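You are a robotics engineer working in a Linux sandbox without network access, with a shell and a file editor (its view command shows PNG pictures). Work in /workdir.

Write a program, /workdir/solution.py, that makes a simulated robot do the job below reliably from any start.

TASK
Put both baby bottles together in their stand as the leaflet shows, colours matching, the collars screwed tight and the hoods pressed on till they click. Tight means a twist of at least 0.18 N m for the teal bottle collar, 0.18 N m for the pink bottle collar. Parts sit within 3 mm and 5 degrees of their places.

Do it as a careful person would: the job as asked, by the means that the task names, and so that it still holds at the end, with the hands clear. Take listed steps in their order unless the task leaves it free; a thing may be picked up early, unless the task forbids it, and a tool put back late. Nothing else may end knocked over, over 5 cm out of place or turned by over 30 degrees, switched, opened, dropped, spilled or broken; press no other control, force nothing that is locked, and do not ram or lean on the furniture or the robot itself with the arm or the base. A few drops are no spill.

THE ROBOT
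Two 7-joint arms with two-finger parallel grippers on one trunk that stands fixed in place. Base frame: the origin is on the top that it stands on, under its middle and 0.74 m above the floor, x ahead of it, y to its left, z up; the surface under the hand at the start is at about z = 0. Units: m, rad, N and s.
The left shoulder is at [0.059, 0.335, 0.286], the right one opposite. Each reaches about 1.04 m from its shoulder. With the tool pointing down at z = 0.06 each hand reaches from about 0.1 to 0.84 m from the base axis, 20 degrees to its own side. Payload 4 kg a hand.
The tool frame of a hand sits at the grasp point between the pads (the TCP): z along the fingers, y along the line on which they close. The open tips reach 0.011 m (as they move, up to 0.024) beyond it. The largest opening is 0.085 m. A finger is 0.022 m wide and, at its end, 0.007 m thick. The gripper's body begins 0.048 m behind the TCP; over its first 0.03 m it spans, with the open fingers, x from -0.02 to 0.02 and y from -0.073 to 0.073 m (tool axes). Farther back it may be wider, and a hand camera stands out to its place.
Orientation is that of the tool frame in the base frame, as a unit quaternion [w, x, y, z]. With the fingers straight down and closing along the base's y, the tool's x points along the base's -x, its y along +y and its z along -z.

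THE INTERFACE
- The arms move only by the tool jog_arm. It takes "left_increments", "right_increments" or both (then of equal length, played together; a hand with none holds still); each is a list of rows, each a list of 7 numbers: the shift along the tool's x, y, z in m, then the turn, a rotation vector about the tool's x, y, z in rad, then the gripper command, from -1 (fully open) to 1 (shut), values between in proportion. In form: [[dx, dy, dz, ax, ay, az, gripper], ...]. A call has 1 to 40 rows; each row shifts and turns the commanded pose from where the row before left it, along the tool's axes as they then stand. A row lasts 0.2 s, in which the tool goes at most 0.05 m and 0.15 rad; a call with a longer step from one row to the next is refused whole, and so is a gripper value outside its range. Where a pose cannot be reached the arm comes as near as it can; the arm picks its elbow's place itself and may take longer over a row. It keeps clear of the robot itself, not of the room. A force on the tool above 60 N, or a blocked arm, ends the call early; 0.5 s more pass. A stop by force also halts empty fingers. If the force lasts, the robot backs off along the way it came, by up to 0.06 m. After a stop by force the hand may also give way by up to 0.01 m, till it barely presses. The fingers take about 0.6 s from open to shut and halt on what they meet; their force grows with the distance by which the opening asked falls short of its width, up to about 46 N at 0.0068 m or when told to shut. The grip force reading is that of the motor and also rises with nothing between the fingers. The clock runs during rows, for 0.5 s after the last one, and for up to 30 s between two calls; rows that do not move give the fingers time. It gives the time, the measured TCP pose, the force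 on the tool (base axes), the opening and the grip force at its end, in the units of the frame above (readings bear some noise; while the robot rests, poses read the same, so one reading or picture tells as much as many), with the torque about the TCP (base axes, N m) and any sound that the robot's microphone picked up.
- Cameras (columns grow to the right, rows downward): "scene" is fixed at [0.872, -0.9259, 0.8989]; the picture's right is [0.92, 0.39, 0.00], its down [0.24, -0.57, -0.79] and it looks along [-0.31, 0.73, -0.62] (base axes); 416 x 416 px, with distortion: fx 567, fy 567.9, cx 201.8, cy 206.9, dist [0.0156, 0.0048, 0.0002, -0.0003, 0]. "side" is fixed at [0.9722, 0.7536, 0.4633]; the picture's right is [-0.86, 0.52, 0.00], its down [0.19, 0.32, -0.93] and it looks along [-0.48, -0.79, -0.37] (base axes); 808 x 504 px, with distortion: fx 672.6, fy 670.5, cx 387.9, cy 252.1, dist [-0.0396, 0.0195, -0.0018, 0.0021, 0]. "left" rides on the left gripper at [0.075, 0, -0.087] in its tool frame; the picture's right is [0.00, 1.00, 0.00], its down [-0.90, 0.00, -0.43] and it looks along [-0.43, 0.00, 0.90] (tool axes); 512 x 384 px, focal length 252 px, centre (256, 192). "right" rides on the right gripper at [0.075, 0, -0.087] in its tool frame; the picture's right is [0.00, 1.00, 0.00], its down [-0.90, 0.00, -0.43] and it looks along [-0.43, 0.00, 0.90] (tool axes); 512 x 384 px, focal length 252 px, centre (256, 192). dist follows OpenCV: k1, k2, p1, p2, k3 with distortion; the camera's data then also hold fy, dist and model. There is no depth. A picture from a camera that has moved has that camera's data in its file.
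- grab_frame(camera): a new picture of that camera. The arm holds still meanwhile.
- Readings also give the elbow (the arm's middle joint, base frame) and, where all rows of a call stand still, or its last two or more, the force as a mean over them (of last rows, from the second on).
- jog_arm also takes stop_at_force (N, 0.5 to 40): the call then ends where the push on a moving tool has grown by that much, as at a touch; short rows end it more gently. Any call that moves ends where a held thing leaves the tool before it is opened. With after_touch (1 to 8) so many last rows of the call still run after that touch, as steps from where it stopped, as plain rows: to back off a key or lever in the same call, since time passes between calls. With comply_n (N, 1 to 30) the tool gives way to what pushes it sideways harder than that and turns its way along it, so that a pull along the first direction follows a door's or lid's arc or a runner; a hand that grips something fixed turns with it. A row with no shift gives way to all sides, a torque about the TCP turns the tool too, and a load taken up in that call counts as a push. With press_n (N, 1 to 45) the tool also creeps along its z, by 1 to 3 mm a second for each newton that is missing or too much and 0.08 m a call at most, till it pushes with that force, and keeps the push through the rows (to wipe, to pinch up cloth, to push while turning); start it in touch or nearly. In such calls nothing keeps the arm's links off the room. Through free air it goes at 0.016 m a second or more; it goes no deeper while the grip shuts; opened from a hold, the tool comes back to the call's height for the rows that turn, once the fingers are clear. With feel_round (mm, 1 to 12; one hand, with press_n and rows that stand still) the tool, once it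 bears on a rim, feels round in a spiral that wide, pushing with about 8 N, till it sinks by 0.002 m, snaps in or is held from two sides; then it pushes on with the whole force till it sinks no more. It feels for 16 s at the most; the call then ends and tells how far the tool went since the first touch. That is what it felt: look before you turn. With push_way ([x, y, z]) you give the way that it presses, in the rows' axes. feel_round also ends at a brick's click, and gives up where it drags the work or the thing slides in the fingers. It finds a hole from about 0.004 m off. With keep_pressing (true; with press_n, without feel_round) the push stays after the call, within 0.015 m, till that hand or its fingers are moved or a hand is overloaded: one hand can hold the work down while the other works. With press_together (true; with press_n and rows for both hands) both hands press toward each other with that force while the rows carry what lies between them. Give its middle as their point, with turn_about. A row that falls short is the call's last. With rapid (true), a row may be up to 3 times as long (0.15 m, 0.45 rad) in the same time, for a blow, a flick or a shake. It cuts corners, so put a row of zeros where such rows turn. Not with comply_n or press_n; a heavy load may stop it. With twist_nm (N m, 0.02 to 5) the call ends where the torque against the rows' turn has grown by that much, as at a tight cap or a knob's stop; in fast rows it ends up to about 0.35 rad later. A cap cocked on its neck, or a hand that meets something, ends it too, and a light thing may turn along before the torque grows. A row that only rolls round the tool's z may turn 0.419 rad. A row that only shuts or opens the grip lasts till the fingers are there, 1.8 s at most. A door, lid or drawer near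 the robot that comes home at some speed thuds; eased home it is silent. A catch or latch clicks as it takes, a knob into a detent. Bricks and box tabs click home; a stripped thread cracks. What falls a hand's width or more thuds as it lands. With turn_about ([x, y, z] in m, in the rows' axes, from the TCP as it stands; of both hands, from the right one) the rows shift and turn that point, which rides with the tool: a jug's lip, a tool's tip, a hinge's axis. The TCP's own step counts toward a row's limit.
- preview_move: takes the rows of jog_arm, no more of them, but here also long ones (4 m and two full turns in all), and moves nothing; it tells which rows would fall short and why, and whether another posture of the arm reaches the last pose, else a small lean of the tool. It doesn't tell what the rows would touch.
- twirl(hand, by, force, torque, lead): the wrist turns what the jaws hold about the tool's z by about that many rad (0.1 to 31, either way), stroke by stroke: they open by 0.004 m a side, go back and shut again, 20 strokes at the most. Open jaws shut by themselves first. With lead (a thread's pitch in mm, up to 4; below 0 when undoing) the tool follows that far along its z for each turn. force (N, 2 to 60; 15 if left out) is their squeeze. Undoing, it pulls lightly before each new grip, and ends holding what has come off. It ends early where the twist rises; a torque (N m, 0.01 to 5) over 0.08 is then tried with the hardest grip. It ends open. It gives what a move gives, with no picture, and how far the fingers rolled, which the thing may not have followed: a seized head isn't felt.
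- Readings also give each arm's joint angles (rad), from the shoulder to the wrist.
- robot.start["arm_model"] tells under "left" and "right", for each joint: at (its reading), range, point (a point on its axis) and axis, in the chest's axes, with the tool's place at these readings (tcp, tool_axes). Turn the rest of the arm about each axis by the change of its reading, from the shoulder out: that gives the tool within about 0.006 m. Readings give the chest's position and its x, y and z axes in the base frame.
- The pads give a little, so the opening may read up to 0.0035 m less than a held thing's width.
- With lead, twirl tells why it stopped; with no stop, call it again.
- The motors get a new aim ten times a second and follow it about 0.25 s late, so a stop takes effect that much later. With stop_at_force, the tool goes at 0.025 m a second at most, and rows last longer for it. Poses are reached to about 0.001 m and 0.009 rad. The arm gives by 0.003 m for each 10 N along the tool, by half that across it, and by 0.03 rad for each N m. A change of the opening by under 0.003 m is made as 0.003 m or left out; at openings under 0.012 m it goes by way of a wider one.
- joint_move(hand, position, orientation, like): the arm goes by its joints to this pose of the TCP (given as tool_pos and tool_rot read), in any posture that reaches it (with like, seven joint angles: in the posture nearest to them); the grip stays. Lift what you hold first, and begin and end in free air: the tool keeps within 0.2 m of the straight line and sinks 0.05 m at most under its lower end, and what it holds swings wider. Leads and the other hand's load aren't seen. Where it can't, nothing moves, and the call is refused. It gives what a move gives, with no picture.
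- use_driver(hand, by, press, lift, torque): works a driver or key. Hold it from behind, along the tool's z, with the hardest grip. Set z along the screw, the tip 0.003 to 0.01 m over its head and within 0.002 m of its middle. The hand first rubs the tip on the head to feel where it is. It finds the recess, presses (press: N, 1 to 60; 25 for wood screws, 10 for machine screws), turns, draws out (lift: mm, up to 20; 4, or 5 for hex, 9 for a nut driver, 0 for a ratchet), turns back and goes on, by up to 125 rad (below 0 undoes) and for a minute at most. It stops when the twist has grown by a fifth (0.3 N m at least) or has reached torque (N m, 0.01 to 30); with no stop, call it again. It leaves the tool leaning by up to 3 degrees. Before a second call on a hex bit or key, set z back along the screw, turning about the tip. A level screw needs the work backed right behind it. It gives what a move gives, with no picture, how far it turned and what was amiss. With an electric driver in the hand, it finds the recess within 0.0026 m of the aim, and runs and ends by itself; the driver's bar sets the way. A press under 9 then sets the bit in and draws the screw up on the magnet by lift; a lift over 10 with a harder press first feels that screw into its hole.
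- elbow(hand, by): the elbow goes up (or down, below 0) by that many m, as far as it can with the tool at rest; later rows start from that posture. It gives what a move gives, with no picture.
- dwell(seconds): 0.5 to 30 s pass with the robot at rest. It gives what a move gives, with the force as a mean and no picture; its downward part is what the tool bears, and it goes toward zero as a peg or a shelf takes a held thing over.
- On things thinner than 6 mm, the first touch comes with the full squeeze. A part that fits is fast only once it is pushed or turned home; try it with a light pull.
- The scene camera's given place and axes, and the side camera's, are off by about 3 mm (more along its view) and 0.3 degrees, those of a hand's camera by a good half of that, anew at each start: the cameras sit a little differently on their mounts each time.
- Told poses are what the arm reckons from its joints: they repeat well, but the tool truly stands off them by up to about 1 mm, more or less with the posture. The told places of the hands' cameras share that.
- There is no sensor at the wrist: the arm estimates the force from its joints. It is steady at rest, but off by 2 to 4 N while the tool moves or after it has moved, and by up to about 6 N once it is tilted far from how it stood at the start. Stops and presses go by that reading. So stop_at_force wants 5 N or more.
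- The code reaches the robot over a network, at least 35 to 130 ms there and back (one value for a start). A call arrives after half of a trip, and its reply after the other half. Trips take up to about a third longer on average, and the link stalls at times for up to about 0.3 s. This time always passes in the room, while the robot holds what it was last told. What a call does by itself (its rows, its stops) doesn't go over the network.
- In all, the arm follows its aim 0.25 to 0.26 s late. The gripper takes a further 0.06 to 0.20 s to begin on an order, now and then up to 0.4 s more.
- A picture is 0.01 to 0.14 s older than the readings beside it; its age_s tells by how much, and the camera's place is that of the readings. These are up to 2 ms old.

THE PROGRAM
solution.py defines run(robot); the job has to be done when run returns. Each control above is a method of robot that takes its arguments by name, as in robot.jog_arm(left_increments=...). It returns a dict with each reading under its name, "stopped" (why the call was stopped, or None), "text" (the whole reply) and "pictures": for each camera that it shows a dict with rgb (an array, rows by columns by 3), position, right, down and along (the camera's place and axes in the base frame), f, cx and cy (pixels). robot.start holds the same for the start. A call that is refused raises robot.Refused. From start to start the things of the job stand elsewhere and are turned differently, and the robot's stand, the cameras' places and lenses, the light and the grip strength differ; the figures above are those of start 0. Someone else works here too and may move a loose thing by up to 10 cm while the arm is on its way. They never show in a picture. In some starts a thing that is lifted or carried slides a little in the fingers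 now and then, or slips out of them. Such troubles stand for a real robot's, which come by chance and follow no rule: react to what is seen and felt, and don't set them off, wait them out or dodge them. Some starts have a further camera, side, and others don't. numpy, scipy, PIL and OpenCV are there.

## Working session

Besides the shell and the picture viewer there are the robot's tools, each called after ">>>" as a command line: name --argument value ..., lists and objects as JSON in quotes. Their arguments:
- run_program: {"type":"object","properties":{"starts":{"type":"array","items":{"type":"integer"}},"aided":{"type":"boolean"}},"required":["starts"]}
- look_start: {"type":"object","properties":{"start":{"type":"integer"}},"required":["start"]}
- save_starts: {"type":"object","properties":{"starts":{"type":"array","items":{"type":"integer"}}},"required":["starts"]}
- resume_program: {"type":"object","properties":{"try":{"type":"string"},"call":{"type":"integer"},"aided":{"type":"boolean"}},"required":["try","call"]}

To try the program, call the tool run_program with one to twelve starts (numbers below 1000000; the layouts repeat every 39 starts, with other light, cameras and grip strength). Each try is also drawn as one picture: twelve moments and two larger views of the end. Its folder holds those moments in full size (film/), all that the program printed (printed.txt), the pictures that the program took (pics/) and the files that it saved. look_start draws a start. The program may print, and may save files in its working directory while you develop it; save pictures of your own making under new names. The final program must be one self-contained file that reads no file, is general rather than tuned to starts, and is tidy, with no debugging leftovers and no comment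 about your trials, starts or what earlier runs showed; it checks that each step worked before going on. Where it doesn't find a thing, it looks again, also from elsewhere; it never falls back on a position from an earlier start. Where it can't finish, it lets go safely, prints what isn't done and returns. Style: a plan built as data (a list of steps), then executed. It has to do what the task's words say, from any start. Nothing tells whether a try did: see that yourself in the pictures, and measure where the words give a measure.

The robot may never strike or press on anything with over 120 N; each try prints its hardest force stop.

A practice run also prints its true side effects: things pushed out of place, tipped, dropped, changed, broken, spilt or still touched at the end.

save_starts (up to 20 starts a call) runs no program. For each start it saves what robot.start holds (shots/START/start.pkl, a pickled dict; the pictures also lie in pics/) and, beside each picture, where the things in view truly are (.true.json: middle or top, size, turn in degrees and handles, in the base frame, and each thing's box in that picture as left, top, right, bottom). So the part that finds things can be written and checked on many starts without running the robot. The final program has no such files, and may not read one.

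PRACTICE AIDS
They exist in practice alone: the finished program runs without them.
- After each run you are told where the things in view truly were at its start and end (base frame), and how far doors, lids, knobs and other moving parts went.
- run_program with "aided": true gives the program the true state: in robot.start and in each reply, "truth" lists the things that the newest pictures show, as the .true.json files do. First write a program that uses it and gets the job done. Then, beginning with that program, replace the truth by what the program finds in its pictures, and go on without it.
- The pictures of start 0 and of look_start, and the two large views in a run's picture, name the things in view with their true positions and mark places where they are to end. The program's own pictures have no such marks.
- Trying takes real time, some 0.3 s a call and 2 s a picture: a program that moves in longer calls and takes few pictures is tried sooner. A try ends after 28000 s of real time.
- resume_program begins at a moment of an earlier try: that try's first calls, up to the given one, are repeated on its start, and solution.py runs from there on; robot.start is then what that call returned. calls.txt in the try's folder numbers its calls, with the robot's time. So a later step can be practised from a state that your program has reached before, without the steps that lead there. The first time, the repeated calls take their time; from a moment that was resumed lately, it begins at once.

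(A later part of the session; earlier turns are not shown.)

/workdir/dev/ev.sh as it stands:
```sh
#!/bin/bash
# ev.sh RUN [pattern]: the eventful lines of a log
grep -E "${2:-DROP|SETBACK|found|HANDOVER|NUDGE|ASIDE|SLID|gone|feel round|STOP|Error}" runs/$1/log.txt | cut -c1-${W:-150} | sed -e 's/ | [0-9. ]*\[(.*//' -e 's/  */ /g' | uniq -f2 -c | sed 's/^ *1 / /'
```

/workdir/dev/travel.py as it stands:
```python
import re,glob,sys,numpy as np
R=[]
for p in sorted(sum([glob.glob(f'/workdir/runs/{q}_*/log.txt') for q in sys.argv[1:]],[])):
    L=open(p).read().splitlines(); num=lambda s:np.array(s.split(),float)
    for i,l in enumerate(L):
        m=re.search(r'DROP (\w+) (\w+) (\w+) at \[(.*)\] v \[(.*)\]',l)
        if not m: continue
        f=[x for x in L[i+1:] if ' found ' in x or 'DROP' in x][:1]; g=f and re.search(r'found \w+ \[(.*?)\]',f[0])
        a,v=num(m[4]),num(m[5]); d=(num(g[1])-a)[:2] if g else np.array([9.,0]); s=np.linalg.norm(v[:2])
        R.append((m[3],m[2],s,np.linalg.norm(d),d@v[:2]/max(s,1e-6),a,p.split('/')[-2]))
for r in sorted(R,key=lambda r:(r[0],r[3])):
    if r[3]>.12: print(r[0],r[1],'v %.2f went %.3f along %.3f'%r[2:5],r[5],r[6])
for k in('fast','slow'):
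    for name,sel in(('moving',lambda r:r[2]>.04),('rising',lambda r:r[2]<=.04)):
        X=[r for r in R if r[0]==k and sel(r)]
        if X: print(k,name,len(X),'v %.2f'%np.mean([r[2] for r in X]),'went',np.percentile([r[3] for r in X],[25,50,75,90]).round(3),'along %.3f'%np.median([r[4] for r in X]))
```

```bash
cd /workdir
python3 dev/travel.py 039; echo == 5081; W=170 dev/ev.sh 039_start5081 "DROP|SETBACK|found|HANDOVER|NUDGE|ASIDE|SLID|UNWIND|confirm stand" | sed -n '14,62p'; echo == 5072; dev/ev.sh 039_start5072 "DROP|SETBACK|found|HANDOVER|NUDGE|ASIDE|SLID|UNWIND|STOP"
```

```text
slow vent v 0.09 went 0.187 along 0.119 [ 0.506 -0.177  0.16 ] 039_start5075
slow hood v 0.09 went 0.201 along 0.190 [ 0.518 -0.079  0.193] 039_start5073
slow hood v 0.00 went 9.000 along 8.050 [0.624 0.163 0.077] 039_start5072
slow collar v 0.09 went 9.000 along 3.107 [ 0.454 -0.043  0.196] 039_start5081
slow bottle v 0.11 went 9.000 along -6.058 [0.478 0.188 0.164] 039_start5098
slow hood v 0.00 went 9.000 along 0.000 [0.662 0.229 0.143] 039_start5107
slow moving 35 v 0.09 went [0.02  0.041 0.097 0.154] along 0.018
slow rising 12 v 0.00 went [1.000e-03 1.900e-02 6.100e-02 8.107e+00] along 0.000
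== 5081
  236.2 #161 DROP teal vent slow at [ 0.208 -0.098 0.141] v [ 0. -0. 0.072]
  240.0 #164 SETBACK the teal vent slipped out of the fingers
  266.9 #185 found loose [ 0.208 -0.099 0.062] err -0.1 -1.3 -0.7 tilt 0/0
  286.7 #199 confirm stand 2 err 1.0 -2.5 0.0 tilt 0/0 0.81 0.92
  291.9 #201 UNWIND from [0.44 0.44 0.42] to [0.44 0.46 0.39] left [-1. 0.5 -0.2 1.3 -0.7 1.9 0.5] [-0.5 0.2 -0.2 1.4 0. 1.6 -0. ] None
  306.8 #210 confirm stand 2 err 0.5 -2.5 0.0 tilt 0/0 0.96 0.97
  312.0 #212 UNWIND from [ 0.5 -0.26 0.42] to [ 0.44 -0.46 0.39] right [-0.3 0.4 -0.9 1.1 0.3 1.8 0.1] [-0.5 0.2 -0.2 1.3 0. 1.6 -0. ] None
  312.0 #212 NEIGHBOUR ASIDE ['pink collar', 'pink hood', 'teal collar', 'teal hood']
  327.0 #222 ASIDE left
  337.0 #227 SETBACK forced: neighbour moved
  361.3 #246 confirm stand 2 err 0.5 -0.2 0.0 tilt 0/0 0.96 0.96
  376.3 #256 confirm stand 2 err 0.2 -0.2 0.0 tilt 0/0 0.96 0.96
  395.1 #267 DROP teal nipple slow at [ 0.208 -0.194 0.107] v [0. 0. 0.089]
  399.5 #271 SETBACK the teal nipple slipped out of the fingers
  432.4 #293 found loose [ 0.159 -0.164 0.012] err -0.8 -1.8 0.4 tilt 111/111
  432.4 #293 NEIGHBOUR ASIDE []
  432.4 #293 SETBACK there was no room to grip the teal nipple
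  519.1 #315 SETBACK the stand isn't where it was
  552.7 #337 found loose [ 0.518 -0.006 -0. ] err 0.4 -2.4 0.0 tilt 0/0
  565.0 #342 SETBACK the stand isn't where it was
  595.9 #363 found loose [ 0.518 -0.006 -0. ] err 0.4 -2.5 0.0 tilt 0/0
  608.0 #368 SETBACK the stand isn't where it was
  611.6 #372 ASIDE left
  664.1 #396 found loose [ 0.519 -0.006 -0. ] err 0.5 -2.4 0.0 tilt 0/0
  713.8 #413 SETBACK the stand isn't where it was
  747.3 #435 found loose [ 0.518 -0.007 -0. ] err 0.4 -2.5 0.0 tilt 0/0
  750.6 #439 confirm stand 2 err 0.5 -2.5 0.0 tilt 0/0 0.97 0.97
  763.0 #444 SETBACK the stand isn't where it was
  793.7 #465 found loose [ 0.519 -0.006 -0. ] err 0.5 -2.5 0.0 tilt 0/0
  805.9 #470 SETBACK the stand isn't where it was
  809.5 #474 ASIDE left
  863.2 #498 found loose [ 0.518 -0.007 -0. ] err 0.5 -2.5 0.0 tilt 0/0
  891.5 #510 HANDOVER left
  934.5 #526 confirm stand 2 err 1.1 -2.5 0.0 tilt 0/0 0.79 0.81
  949.8 #536 confirm stand 2 err 0.6 -2.7 0.0 tilt 0/0 0.96 0.95
  954.5 #538 UNWIND from [ 0.47 -0.14 0.42] to [ 0.44 -0.46 0.39] right [ 0.1 0.4 -0.5 1.1 0.2 1.7 -0.1] [-0.5 0.2 -0.2 1.3 0. 1.6 -0. ] None
  975.7 #552 confirm stand 2 err 0.5 -0.3 0.0 tilt 0/0 0.92 0.94
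  996.2 #563 confirm stand 2 err -0.9 -0.3 0.0 tilt 0/0 0.97 0.97
 1003.5 #568 confirm stand 2 err -0.4 -2.4 0.0 tilt 0/0 0.97 0.95
 1087.5 #617 DROP teal collar slow at [ 0.454 -0.043 0.196] v [0.032 0.087 0.004]
 1092.7 #619 SETBACK the teal collar slipped out of the fingers
      9 1155.2 #662 SETBACK the teal collar is nowhere to be seen
 1882.9 #1033 confirm stand 2 err -0.0 0.1 0.0 tilt 0/0 0.97 0.98
 1914.1 #1041 SETBACK the pink hood doesn't go in
 1923.6 #1049 confirm stand 2 err 0.1 0.5 0.0 tilt 0/0 0.95 0.95
 1953.9 #1056 SETBACK the pink hood doesn't go in
 1957.4 #1060 ASIDE left
 1996.5 #1080 confirm stand 2 err 0.1 0.6 0.0 tilt 0/0 0.96 0.96
 2027.8 #1088 SETBACK the pink hood doesn't go in
== 5072
  76.3 #51 DROP teal bottle slow at [ 0.485 -0.219 0.144] v [-0.069 0.067 0.034]
  78.9 #53 SETBACK the teal bottle slipped out of the fingers
  105.5 #74 found loose [ 0.475 -0.21 0.058] err 1.4 0.4 -0.3 tilt 0/0
  134.3 #90 UNWIND from [0.42 0.2 0.42] to [0.44 0.46 0.39] left [-0.2 -0. 0.1 1.9 -0.9 1.4 -1.8] [-0.5 0.2 -0.2 1.4 0. 1.6 -0. ] None
  153.3 #101 UNWIND from [ 0.45 -0.35 0.42] to [ 0.44 -0.46 0.39] right [-0.4 0.2 -0.4 1.3 0.1 1.7 1. ] [-0.5 0.2 -0.2 1.3 0. 1.6 -0. ] N
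  210.8 #136 DROP teal vent slow at [ 0.471 -0.358 0.141] v [0. 0. 0.07]
  214.6 #139 SETBACK the teal vent slipped out of the fingers
  239.9 #160 found loose [ 0.47 -0.358 0.062] err 1.2 -0.5 -0.5 tilt 0/0
  267.1 #176 UNWIND from [0.4 0.17 0.42] to [0.44 0.46 0.39] left [-0.5 -0.2 -0.2 2. -0.9 1.2 -1.1] [-0.5 0.2 -0.2 1.4 0. 1.6 -0. ] None
  286.6 #187 UNWIND from [ 0.39 -0.22 0.42] to [ 0.44 -0.46 0.39] right [-0. 0.1 -0.4 1.4 0. 1.7 0.2] [-0.5 0.2 -0.2 1.4 0. 1.6 -0. ] N
  286.6 #187 NEIGHBOUR ASIDE ['pink hood', 'pink collar', 'teal collar', 'teal hood']
  300.6 #197 ASIDE left
  303.6 #198 DROP pink hood slow at [0.624 0.163 0.077] v [ 0.002 0.001 -0.054]
  306.1 #200 SETBACK did not drop
  306.1 #201 STOP stopped in row 1 (left hand): the held thing left the tool; the commanded pose is now the measured one
  309.8 #204 ASIDE left
  371.4 #245 DROP teal nipple slow at [ 0.548 -0.321 0.15 ] v [-0.071 0.071 0.018]
  377.1 #249 SETBACK the teal nipple slipped out of the fingers
  403.5 #270 found loose [ 0.531 -0.357 0.022] err 1.8 -0.3 0.8 tilt 110/111
  403.5 #270 NUDGE right [ 0.545 -0.395 0.039] [ 0.527 -0.288 0.039] [-8.594 14.886 0. ]
  419.2 #275 SETBACK there was no room to grip the teal nipple
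  449.8 #297 found loose [ 0.52 -0.305 0.022] err 1.0 0.3 0.7 tilt 110/111
  463.4 #307 HANDOVER right
  537.6 #348 DROP pink collar slow at [0.519 0.015 0.173] v [ 0.022 -0.106 -0. ]
  539.9 #350 SETBACK the pink collar slipped out of the fingers
  577.5 #375 found loose [0.53 0.042 0.01 ] err -0.0 -1.1 -0.7 tilt 0/0
  735.6 #467 UNWIND from [0.46 0. 0.36] to [0.44 0.46 0.39] left [ 0.2 0.7 -0.2 0.9 -0.7 1.8 -1.2] [-0.5 0.2 -0.2 1.3 0. 1.6 -0. ] None
```

```bash
cd /workdir && grep -h UNWIND runs/039_*/log.txt | cut -c1-190 | sed 's/  */ /g' | head -50; grep -B1 "no way to stand" runs/039_*/log.txt | cut -c1-170
```

```text
 123.3 #76 UNWIND from [0.43 0.15 0.42] to [0.44 0.46 0.39] left [-0.6 0.2 -0.6 1.6 -0.7 1.4 -1.2] [-0.5 0.2 -0.2 1.3 0.1 1.6 -0. ] None
 137.7 #82 UNWIND from [0.48 0.11 0.42] to [0.44 0.46 0.39] left [-0.3 0.3 -0.3 1.5 -0.8 1.4 -1.4] [-0.5 0.2 -0.2 1.4 0.1 1.6 -0. ] None
 222.4 #133 UNWIND from [ 0.49 -0.29 0.42] to [ 0.44 -0.46 0.39] right [-0.5 0.4 -0.2 1.3 -0.7 1.7 -1.2] [-0.5 0.2 -0.2 1.3 0.1 1.6 -0. ] None
 245.2 #144 UNWIND from [0.45 0.02 0.42] to [0.44 0.46 0.39] left [ 0.6 0.5 -0.2 0.9 0.1 1.8 -0.2] [-0.5 0.2 -0.2 1.3 0. 1.6 -0. ] None
 746.6 #461 UNWIND from [ 0.43 -0.29 0.42] to [ 0.44 -0.46 0.39] right [-0.3 0. 0.3 1.8 -0.9 1.5 -0.9] [-0.5 0.2 -0.2 1.4 0. 1.6 -0. ] None
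 184.4 #103 UNWIND from [ 0.44 -0.31 0.42] to [ 0.44 -0.46 0.39] right [-0.4 0.1 0.2 1.7 -0.8 1.6 -1.6] [-0.5 0.2 -0.2 1.4 0. 1.6 -0. ] None
 328.5 #188 UNWIND from [0.4 0.19 0.42] to [0.44 0.46 0.39] left [-0.5 -0.1 -0.2 2. -0.9 1.3 -1. ] [-0.5 0.2 -0.2 1.3 0.1 1.6 -0. ] None
 349.2 #199 UNWIND from [ 0.38 -0.22 0.42] to [ 0.44 -0.46 0.39] right [-0.1 0.1 -0.4 1.4 0. 1.6 0.4] [-0.5 0.2 -0.2 1.3 0. 1.6 -0. ] None
 469.9 #274 UNWIND from [0.45 0.37 0.42] to [0.44 0.46 0.39] left [-1.1 0.5 -0.6 1.5 -0.7 1.7 1.2] [-0.5 0.2 -0.2 1.3 0. 1.6 -0. ] None
 134.3 #90 UNWIND from [0.42 0.2 0.42] to [0.44 0.46 0.39] left [-0.2 -0. 0.1 1.9 -0.9 1.4 -1.8] [-0.5 0.2 -0.2 1.4 0. 1.6 -0. ] None
 153.3 #101 UNWIND from [ 0.45 -0.35 0.42] to [ 0.44 -0.46 0.39] right [-0.4 0.2 -0.4 1.3 0.1 1.7 1. ] [-0.5 0.2 -0.2 1.3 0. 1.6 -0. ] None
 267.1 #176 UNWIND from [0.4 0.17 0.42] to [0.44 0.46 0.39] left [-0.5 -0.2 -0.2 2. -0.9 1.2 -1.1] [-0.5 0.2 -0.2 1.4 0. 1.6 -0. ] None
 286.6 #187 UNWIND from [ 0.39 -0.22 0.42] to [ 0.44 -0.46 0.39] right [-0. 0.1 -0.4 1.4 0. 1.7 0.2] [-0.5 0.2 -0.2 1.4 0. 1.6 -0. ] None
 735.6 #467 UNWIND from [0.46 0. 0.36] to [0.44 0.46 0.39] left [ 0.2 0.7 -0.2 0.9 -0.7 1.8 -1.2] [-0.5 0.2 -0.2 1.3 0. 1.6 -0. ] None
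 151.5 #92 UNWIND from [0.44 0.33 0.42] to [0.44 0.46 0.39] left [-0.5 0.1 0.2 1.8 -0.9 1.6 -0.8] [-0.5 0.2 -0.2 1.3 0. 1.6 -0. ] None
 171.9 #103 UNWIND from [ 0.48 -0.19 0.42] to [ 0.44 -0.46 0.39] right [ 0. 0.4 -0.5 1.1 0.2 1.7 0.3] [-0.5 0.2 -0.2 1.3 0. 1.6 -0. ] None
 302.9 #178 UNWIND from [0.44 0.33 0.42] to [0.44 0.46 0.39] left [-0.5 0.1 0.1 1.8 -0.9 1.5 -0.8] [-0.5 0.2 -0.2 1.4 0. 1.6 -0. ] None
 324.9 #189 UNWIND from [ 0.41 -0.08 0.42] to [ 0.44 -0.46 0.39] right [ 0.3 0.3 -0.5 1.2 0.2 1.7 0. ] [-0.5 0.2 -0.2 1.4 0. 1.6 -0. ] None
 917.1 #518 UNWIND from [ 0.37 -0.13 0.42] to [ 0.44 -0.46 0.39] right [-0.2 -0.3 -0.1 2.1 -0.9 1.1 -1.2] [-0.5 0.2 -0.2 1.3 0. 1.6 -0. ] None
 177.2 #102 UNWIND from [ 0.44 -0.49 0.42] to [ 0.44 -0.46 0.39] right [-1.3 0.8 -0.8 1.1 -0.5 1.9 1.1] [-0.5 0.2 -0.2 1.3 0. 1.6 -0. ] None
 262.1 #152 UNWIND from [0.45 0.15 0.42] to [0.44 0.46 0.39] left [-0. -0.1 0.1 1.9 -0.9 1.1 -1.2] [-0.5 0.2 -0.2 1.3 0. 1.6 -0. ] None
 309.6 #185 UNWIND from [0.43 0.43 0.42] to [0.44 0.46 0.39] left [-0.2 0.2 0.1 1.3 -0. 1.7 0.3] [-0.5 0.2 -0.2 1.3 0. 1.6 -0. ] None
 825.3 #487 UNWIND from [0.42 0.09 0.42] to [0.44 0.46 0.39] left [-0.2 0.3 -0. 2. -1.4 1.6 -0.5] [-0.5 0.2 -0.2 1.4 0. 1.6 -0. ] None
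 183.4 #103 UNWIND from [0.47 0.23 0.42] to [0.44 0.46 0.39] left [-0.7 0.1 -0.4 1.8 -0.9 1.3 -1. ] [-0.5 0.2 -0.2 1.3 0. 1.6 -0. ] None
 202.9 #114 UNWIND from [ 0.5 -0.28 0.42] to [ 0.44 -0.46 0.39] right [ 0.3 0.3 0.2 1.1 -0.1 1.7 0.5] [-0.5 0.2 -0.2 1.4 0. 1.6 -0. ] None
 348.2 #195 UNWIND from [ 0.43 -0.48 0.42] to [ 0.44 -0.46 0.39] right [-1.3 0.8 -1.3 1.1 -0. 1.9 1.4] [-0.5 0.2 -0.2 1.3 0. 1.6 -0. ] None
 365.7 #201 UNWIND from [ 0.44 -0.39 0.42] to [ 0.44 -0.46 0.39] right [-1.2 0.3 -0.5 1.7 -0.9 1.6 1.7] [-0.5 0.2 -0.3 1.3 0.1 1.6 -0. ] None
 521.1 #305 UNWIND from [0.47 0.23 0.42] to [0.44 0.46 0.39] left [-0.7 0.1 -0.3 1.8 -0.9 1.3 -1. ] [-0.5 0.2 -0.2 1.4 0. 1.6 -0. ] None
 161.1 #115 UNWIND from [0.45 0.34 0.42] to [0.44 0.46 0.39] left [-0.8 0.3 -0.2 1.6 -0.8 1.7 0.5] [-0.5 0.2 -0.2 1.4 0. 1.6 -0. ] None
 179.1 #126 UNWIND from [ 0.5 -0.26 0.42] to [ 0.44 -0.46 0.39] right [ 0.2 0.3 0.1 1.1 -0. 1.7 0.4] [-0.5 0.2 -0.2 1.3 0. 1.6 -0. ] None
 291.9 #201 UNWIND from [0.44 0.44 0.42] to [0.44 0.46 0.39] left [-1. 0.5 -0.2 1.3 -0.7 1.9 0.5] [-0.5 0.2 -0.2 1.4 0. 1.6 -0. ] None
 312.0 #212 UNWIND from [ 0.5 -0.26 0.42] to [ 0.44 -0.46 0.39] right [-0.3 0.4 -0.9 1.1 0.3 1.8 0.1] [-0.5 0.2 -0.2 1.3 0. 1.6 -0. ] None
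 954.5 #538 UNWIND from [ 0.47 -0.14 0.42] to [ 0.44 -0.46 0.39] right [ 0.1 0.4 -0.5 1.1 0.2 1.7 -0.1] [-0.5 0.2 -0.2 1.3 0. 1.6 -0. ] None
 169.8 #100 UNWIND from [0.41 0.23 0.42] to [0.44 0.46 0.39] left [-0.5 0. -0.1 1.8 -0.9 1.5 -1.7] [-0.5 0.2 -0.2 1.3 0. 1.6 -0. ] None
 188.5 #111 UNWIND from [ 0.43 -0.31 0.42] to [ 0.44 -0.46 0.39] right [-0. 0.2 -0.1 1.3 0. 1.7 0.7] [-0.5 0.2 -0.2 1.4 0. 1.6 -0. ] None
 309.0 #186 UNWIND from [0.38 0.19 0.42] to [0.44 0.46 0.39] left [ 0.7 -0.5 0.2 2.2 0.3 0.6 2.5] [-0.5 0.2 -0.2 1.3 0.1 1.6 -0. ] None
 329.9 #197 UNWIND from [ 0.37 -0.24 0.42] to [ 0.44 -0.46 0.39] right [-0.5 0.1 -0.8 1.4 0.1 1.6 1. ] [-0.5 0.2 -0.2 1.3 0. 1.6 -0. ] None
 921.4 #569 UNWIND from [ 0.43 -0.44 0.42] to [ 0.44 -0.46 0.39] right [-1. 0.5 -0.2 1.4 -0.7 1.9 0.6] [-0.5 0.2 -0.2 1.4 0. 1.6 -0. ] None
 388.5 #166 UNWIND from [ 0.42 -0.37 0.42] to [ 0.44 -0.46 0.39] right [-0.1 0.1 -0. 1.4 0. 1.7 1.7] [-0.5 0.2 -0.2 1.3 0. 1.6 -0. ] None
 621.9 #255 UNWIND from [ 0.41 -0.37 0.42] to [ 0.44 -0.46 0.39] right [-0.1 0.1 -0. 1.4 0. 1.7 1.7] [-0.5 0.2 -0.2 1.3 0. 1.6 -0. ] None
 733.5 #299 UNWIND from [ 0.41 -0.37 0.42] to [ 0.44 -0.46 0.39] right [-0.3 0.1 -0.2 1.4 0. 1.7 1.6] [-0.5 0.2 -0.2 1.3 0. 1.6 -0. ] None
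1389.8 #627 UNWIND from [0.41 0.19 0.42] to [0.44 0.46 0.39] left [-0.4 -0.1 -0.1 2. -0.9 1.3 -1. ] [-0.5 0.2 -0.2 1.3 0. 1.6 -0. ] None
 125.2 #78 UNWIND from [ 0.5 -0.26 0.42] to [ 0.44 -0.46 0.39] right [-0.3 0.4 0.1 1.4 -0.8 1.7 -1.2] [-0.5 0.2 -0.2 1.3 0. 1.6 -0. ] None
 145.2 #89 UNWIND from [0.47 0.11 0.42] to [0.44 0.46 0.39] left [ 0.7 0.4 0.3 1. -0.1 1.7 -0.4] [-0.5 0.2 -0.2 1.3 0. 1.6 -0. ] None
runs/039_start5075/log.txt- 800.4 #476   stack [-0.3  0.2 -0. ] 0.83 err 0.3 0.3 0.0 tilt 0/0
runs/039_start5075/log.txt: 800.4 #476 SETBACK the right arm has no way to stand back | 0.94 0.95 0.83 [(0.0547, 38.0), (0.0749, 0.1)]
--
runs/039_start5107/log.txt- 216.3 #128   stack [ 0.5 -1.4 -0. ] 0.71 err -0.9 0.3 0.0 tilt 0/0
runs/039_start5107/log.txt: 216.3 #128 SETBACK the right arm has no way to stand back | 0.46 0.96 0.71 [(0.0172, 23.8), (0.0721, 0.1)]
runs/039_start5107/log.txt- 222.5 #131 SET_IN pink vent held
runs/039_start5107/log.txt: 222.5 #131 SETBACK the right arm has no way to stand back | 0.46 0.96 0.71 [(0.0172, 23.5), (0.082, 0.0)]
--
runs/039_start5107/log.txt- 279.1 #155   stack [ 0.9 -1.  -0. ] 0.72 err -1.1 0.4 0.0 tilt 0/0
runs/039_start5107/log.txt: 279.1 #155 SETBACK the right arm has no way to stand back | 0.50 0.96 0.72 [(0.0172, 21.6), (0.0853, 0.1)]
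```

```bash
cd /workdir; ls; wc -l src/*.py
```

```text
build.py
colstat.py
data
dev
exp1.py
exp2.py
exp3.py
exp4.py
exp5.py
exp6.py
exp7.py
lib0.py
mont.py
pics
runs
shots
solution.py
src
src_ctx3
src_ctx4
src_ctx5
src_ctx6
src_ctx7
src_ctx8
start0
t1.py
tmp
tools.py
    93 src/a_geometry.py
    51 src/b_gripper.py
   227 src/c_things.py
   295 src/d_sight.py
   178 src/e_search.py
   254 src/f_arm.py
   117 src/g_scene.py
   426 src/h_planner.py
   241 src/i_eyes.py
   379 src/j_job.py
  2261 total
```

```bash
cd /workdir; cat src/a_geometry.py src/b_gripper.py src/c_things.py
```

```text
"""Assemble two baby bottles in their stand: bottles, vents, nipples, collars, hoods.

Every part is a body of revolution. The hand cameras find it by its colour and fit its
outline, a small planner picks a grasp that is clear of everything else, and each step
of the plan is checked by sight, feel or sound before the next one begins.
"""
import heapq
from collections import Counter
from contextlib import suppress
from dataclasses import dataclass, field, replace
from functools import lru_cache
from itertools import islice, product

import cv2
import numpy as np
from scipy.spatial import cKDTree
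from scipy.spatial.distance import cdist
from scipy.spatial.transform import Rotation

UP = np.array([0.0, 0.0, 1.0])
MM = 0.001


# ---------------------------------------------------------------- geometry

def unit(v):
    v = np.asarray(v, float)
    return v / max(np.linalg.norm(v), 1e-12)


def turn(vector):
    """The rotation matrix of a rotation vector."""
    return cv2.Rodrigues(np.asarray(vector, float))[0]


def turn_vector(matrix):
    return Rotation.from_matrix(matrix).as_rotvec()


def angle_between(a, b):
    return float(np.arccos(np.clip(unit(a) @ unit(b), -1, 1)))


def swing(a, b):
    """The rotation vector of the shortest turn from direction a to direction b."""
    axis = np.cross(a, b)
    if np.linalg.norm(axis) < 1e-9:
        axis = np.cross(a, np.roll(np.abs(a), 1) + [0.1, 0.0, 0.0])
    return unit(axis) * angle_between(a, b)


def frame(position=(0, 0, 0), rotation=np.eye(3)):
    pose = np.eye(4)
    pose[:3, :3], pose[:3, 3] = rotation, position
    return pose


def inverse(pose):
    return frame(-pose[:3, :3].T @ pose[:3, 3], pose[:3, :3].T)


def carry(pose, points):
    """Points given in a frame, expressed in that frame's parent."""
    return np.asarray(points) @ pose[:3, :3].T + pose[:3, 3]


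def shifted(pose, shift):
    return frame(pose[:3, 3] + shift, pose[:3, :3])


def backed(pose, distance):
    """A tool pose drawn back along its own fingers."""
    return shifted(pose, -distance * pose[:3, 2])


def standing(foot, axis=UP):
    """The pose of a body of revolution with its foot and axis as given."""
    return frame(foot, turn(swing(UP, unit(axis))))


def tool_pose(position, yaw, lean=(0, 0, 0)):
    """Fingers down, turned by yaw about the vertical, then leant by a rotation vector."""
    return frame(position, turn(lean) @ turn(UP * yaw) @ np.diag([-1.0, 1.0, -1.0]))


def yaw_and_lean(pose):
    lean = swing(-UP, pose[:3, 2])
    side = turn(-lean) @ pose[:3, 1]
    return float(np.arctan2(-side[0], side[1])), lean


def wrapped(angle):
    return (angle + np.pi) % (2 * np.pi) - np.pi
# ---------------------------------------------------------------- the gripper

FULL_OPENING = 0.085


def reach(width):
    """How far the fingertips stand beyond the TCP at this opening."""
    return np.sqrt(0.0575 ** 2 - (width / 2 - 0.0057) ** 2) - 0.033


def slab(near, far):
    """The corners of a solid between two rectangles, each (x0, x1, y0, y1, z) in mm."""
    return np.array([[(x, y, end[4]) for y in end[2:4] for x in end[:2]]
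                     for end in (near, far)]).reshape(8, 3) * MM


def finger_slabs(width):
    """Pads, finger links and palm in the tool's frame."""
    pad, tip = width / 2 / MM, reach(width) / MM
    heel = (-14, 14, pad + 1, pad + 33, tip - 45)
    one = [slab((-11, 11, pad, pad + 9, tip), (-11, 11, pad, pad + 17, tip - 36)),
           slab((-13, 13, pad + 1, pad + 15, tip - 34), heel),
           slab((-19, 19, pad + 1, pad + 33, tip - 42), (-19, 19, 8, 74, -85))]
    palm = slab((-20, 20, -30, 30, -48), (-37, 37, -42, 42, -78))
    return one + [corners * [1, -1, 1] for corners in one] + [palm]


def wrist_slabs():
    """The gripper's base, the camera and the wrist in the tool's frame."""
    return [slab((-55, 38, -42, 42, -83), (-45, 38, -42, 42, -145)),
            slab((68, 97, -45, 45, -84), (35, 97, -50, 50, -130)),
            slab((-45, 80, -50, 50, -142), (-45, 80, -50, 50, -165)),
            slab((-42, 42, -42, 42, -190), (-45, 45, -45, 45, -310))]


def lattice(corners, spacing):
    """Points that fill a slab."""
    cube = corners.reshape(2, 2, 2, 3)
    for axis in range(3):
        length = np.linalg.norm(np.diff(cube, axis=axis), axis=-1).max()
        weights = np.linspace([1, 0], [0, 1], 2 + int(length / spacing))
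        cube = np.moveaxis(np.tensordot(weights, cube, (1, axis)), 0, axis)
    return cube.reshape(-1, 3)


@lru_cache(maxsize=64)
def hand_balls(width):
    """Balls (x, y, z, radius) that cover the hand, more amply the farther from its tips."""
    points = np.vstack([lattice(corners, 0.012) for corners in finger_slabs(width)]
                       + [lattice(corners, 0.03) for corners in wrist_slabs()])
    return np.c_[points, np.minimum(0.002 + 0.08 * (reach(width) - points[:, 2]), 0.012)]
# ---------------------------------------------------------------- the things

@dataclass(frozen=True)
class Colour:
    """Ranges of tint (pink +, teal -, bare wood 0), of coolness and of brightness."""
    tint: tuple
    cool: tuple
    least_light: float
    leeway: tuple
    woodlike: bool = False


COLOURS = {
    "pink": Colour((0.115, 0.30), (0.01, 0.07), 0.3, (0.035, 0.06)),
    "teal": Colour((-0.50, -0.21), (-0.02, 0.05), 0.2, (0.07, 0.06)),
    "pink trim": Colour((0.09, 0.30), (-0.04, 0.07), 0.4, (0.04, 0.06)),
    "teal trim": Colour((-0.50, -0.10), (-0.08, 0.04), 0.3, (0.05, 0.06)),
    "pale pink": Colour((0.055, 0.07), (0.02, 0.05), 0.7, (0.025, 0.05)),
    "pale teal": Colour((-0.12, -0.10), (0.0, 0.03), 0.7, (0.04, 0.05)),
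    "blue": Colour((-0.25, -0.05), (0.18, 0.50), 0.2, (0.08, 0.09)),
    "honey": Colour((-0.05, -0.02), (-0.27, -0.06), 0.4, (0.009, 0.035), woodlike=True),
    "clear": Colour((-0.035, -0.015), (-0.01, 0.03), 0.7, (0.02, 0.035)),
    "paper": Colour((-0.025, -0.005), (-0.02, 0.03), 0.5, (0.02, 0.035)),
    "wood": Colour((-0.012, 0.06), (-0.30, -0.07), 0.3, (0.015, 0.025)),
}

SPOKES = np.array([(np.cos(a), np.sin(a), 0.0) for a in np.arange(36) * np.pi / 18])


def circle(radius, height):
    return (SPOKES * radius + UP * height) * MM


@dataclass
class Border:
    """A line on a thing's surface where a colour ends, or where a dark hollow begins."""
    points: np.ndarray
    outward: np.ndarray
    facing: np.ndarray
    colour: str
    hollow: bool = False


def band(radius, low, high, colour):
    return [Border(circle(radius, height), way * UP + 0 * SPOKES, SPOKES, colour)
            for height, way in ((low, -1), (high, 1))]


def ring(offset, inner, outer, height, colour):
    return [Border(circle(radius, height) + [offset, 0, 0], way * SPOKES, UP + 0 * SPOKES, colour)
            for radius, way in ((inner, -1), (outer, 1))]


def mouth(radius, height, way, colour):
    return Border(circle(radius, height), -SPOKES, way * UP + 0 * SPOKES, colour, hollow=True)


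def sheet(corners, colour):
    """The four borders of a flat sheet whose corners run anticlockwise."""
    facing = unit(np.cross(corners[1] - corners[0], corners[2] - corners[1]))
    ones = np.ones((24, 1))
    return [Border(np.linspace(a, b, 26)[1:-1], ones * unit(np.cross(b - a, facing)),
                   ones * facing, colour) for a, b in zip(corners, np.roll(corners, -1, 0))]


# Each part is a stack of convex solids, given by (radius, height) pairs in mm.
PROFILES = {
    "bottle": [[(22.5, 0), (26, 5), (26, 79), (21, 88)], [(21, 88), (21, 98)]],
    "vent": [[(4.3, 0), (4.3, 60)], [(13, 60), (17, 66.5)], [(20.5, 66), (20.5, 68)],
             [(8.3, 68), (8.3, 81)]],
    "nipple": [[(20.5, 0), (20.5, 3)], [(15.5, 3), (15.5, 12), (14, 18.5), (10.5, 23.5), (6, 27)],
               [(5, 27), (6.2, 37), (5.3, 40), (3.7, 42)]],
    "collar": [[(26.2, 0), (27.3, 3), (27.3, 15)], [(23.5, 15), (23.5, 21)]],
    "hood": [[(27.5, 0), (26.3, 34), (24.5, 41), (20.5, 46.5), (12, 49.5), (3, 50)]],
}
BULK_HEIGHTS = {"bottle": 0.046, "vent": 0.065, "nipple": 0.013, "collar": 0.01, "hood": 0.024}
HUES = ("pink", "teal")
SOFT_KINDS = ("vent", "nipple", "hood")
HOLE_OFFSET = {"pink": 0.055, "teal": -0.055}
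STAND_SIZE, STAND_CORNER = np.array([0.2, 0.088, 0.03]), 0.015
BOARD_TOP, HOLDER_TOP, VENT_IN_HOLDER = 0.009, 0.082, 0.022
LEAFLET_FACE = np.array([(0.0965, -0.21, 0.005), (0.0965, 0.21, 0.005),
                         (-0.0535, 0.21, 0.265), (-0.0535, -0.21, 0.265)])


STATES = ("lost", "loose", "held", "set", "seated", "fastened")


@dataclass(eq=False)
class Thing:
    """Something that is looked for; a part's pose has its origin at the foot, z up its axis.

    Its state is one of STATES; a part that is set has yet to be seen to be seated.
    """
    kind: str
    hue: str = ""
    colour: str = ""
    borders: list = field(default_factory=list)
    pose: np.ndarray = None
    state: str = "lost"

    def __post_init__(self):
        self.name = f"{self.hue} {self.kind}".strip()
        self.profile = [np.array(solid) * MM for solid in PROFILES.get(self.kind, [])]
        self.height = max((solid[-1, 1] for solid in self.profile), default=0.0)
        self.radius = max((solid[:, 0].max() for solid in self.profile), default=0.0)
        self.squash(1.0)

    def squash(self, factor):
        """Narrow it along its own y, as the pads do to a soft part."""
        self.solids = [np.vstack([circle(r, z) for r, z in solid]) * [1, factor, 1]
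                       for solid in PROFILES.get(self.kind, [])]

    def middle_at(self, pose):
        return carry(pose, UP * self.height / 2)

    def bulk_at(self, pose):
        return carry(pose, UP * BULK_HEIGHTS.get(self.kind, 0.0))

    def is_mistaken_for(self, other, pose):
        """Whether a pose puts it just where another thing of its kind is known to be."""
        apart = np.linalg.norm(self.bulk_at(pose) - other.bulk_at(other.pose))
        return other is not self and other.kind == self.kind and apart < max(self.radius, 0.02)

    @property
    def middle(self):
        return self.middle_at(self.pose)

    def distance_to(self, pose):
        """How far the farther of its ends would have to go to reach a pose."""
        ends = np.outer((0, self.height), UP)
        return np.linalg.norm(carry(pose, ends) - carry(self.pose, ends), axis=1).max()

    def has_reached(self, state):
        return STATES.index(self.state) >= STATES.index(state)

    def lowest_at(self, pose):
        return carry(pose, np.vstack(self.solids))[:, 2].min()

    def is_holstered(self, pose):
        """Whether this is a vent that stands, which it only does with its tube in something."""
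        return self.kind == "vent" and self.state != "held" and pose[2, 2] > 0.9

    def shown(self, pose, points):
        """Which of its points aren't sunk in a holder, a bottle or the stand."""
        if self.is_holstered(pose):
            return (points - pose[:3, 3]) @ pose[:3, 2] > 0.0655
        return points[:, 2] > (STAND_SIZE[2] if self.has_reached("set") else -1)

    def gap(self, points):
        """Roughly how far points are from it; below zero inside."""
        x, y, z = np.moveaxis(carry(inverse(self.pose), points), -1, 0)
        if self.kind == "stand":
            length, width, _ = STAND_SIZE / 2 - STAND_CORNER
            sideways = box_gap(np.abs(x) - length, np.abs(y) - width) - STAND_CORNER
            return box_gap(sideways, z - STAND_SIZE[2])
        if self.kind == "leaflet":
            (front, side, low), (back, _, top) = LEAFLET_FACE[1:3]
            normal = unit([top - low, front - back])
            face = (x - front) * normal[0] + (z - low) * normal[1]
            return box_gap(np.maximum.reduce([face, z - top, -front - x]), np.abs(y) - side)
        radius = np.hypot(x, y)
        return np.min([box_gap(radius - np.interp(z, solid[:, 1], solid[:, 0]),
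                               np.maximum(solid[0, 1] - z, z - solid[-1, 1]))
                       for solid in self.profile], axis=0)


def box_gap(*excesses):
    outside = np.sqrt(sum(np.maximum(excess, 0) ** 2 for excess in excesses))
    return outside + np.minimum(np.maximum.reduce(excesses), 0)


def make_stand():
    rings = [ring(HOLE_OFFSET[hue], 27.5, 33, 30, f"{hue} trim") for hue in HUES]
    return Thing("stand", borders=rings[0] + rings[1])


def make_leaflet():
    return Thing("leaflet", borders=sheet(LEAFLET_FACE, "paper"))


def make_part(kind, hue):
    colour = {"bottle": "clear", "vent": "blue", "nipple": "honey", "collar": hue,
              "hood": f"pale {hue}"}[kind]
    borders = {"bottle": band(26, 64.5, 76.5, f"{hue} trim"),
               "collar": [mouth(15.4, 21, 1, colour), mouth(21.4, 0, -1, colour)],
               "hood": [mouth(24, 0, -1, colour)]}.get(kind, [])
    return Thing(kind, hue, colour, borders)


@dataclass(frozen=True)
class Grip:
    """How a part is held from above: its width there, and heights for the fingertips.

    Squeezes are tried in turn till it is held. Waists are (height, width) pairs where it
    can be taken from any side, to be handed over.
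    """
    width: float
    tips: tuple
    squeezes: tuple
    waists: tuple


@dataclass(frozen=True)
class Seat:
    """Heights of a part's foot: in place, clear over its stack, and highest to let it go."""
    home: float
    clear: float
    release: float


GRIPS = {
    "bottle": Grip(0.052, (0.052, 0.062, 0.040), (0.02,),
                   ((0.028, 0.052), (0.012, 0.052), (0.045, 0.052), (0.065, 0.052))),
    "vent": Grip(0.018, (0.070,), (0.0055, 0.009), ((0.061, 0.041), (0.04, 0.0086))),
    "nipple": Grip(0.032, (0.005,), (0.0065, 0.011, 0.015), ((0.002, 0.041),)),
    "collar": Grip(0.055, (0.004, 0.007), (0.02,), ((0.007, 0.055),)),
    "hood": Grip(0.054, (0.017, 0.010), (0.008, 0.014), ((0.012, 0.054), (0.026, 0.053))),
}
SEATS = {
    "bottle": Seat(0.007, 0.045, 0.012),
    "vent": Seat(0.039, 0.120, 0.047),
    "nipple": Seat(0.107, 0.135, 0.119),
    "collar": Seat(0.100, 0.162, 0.1065),
    "hood": Seat(0.109, 0.162, 0.117),
}
TIGHT_COLLAR = 0.094
```

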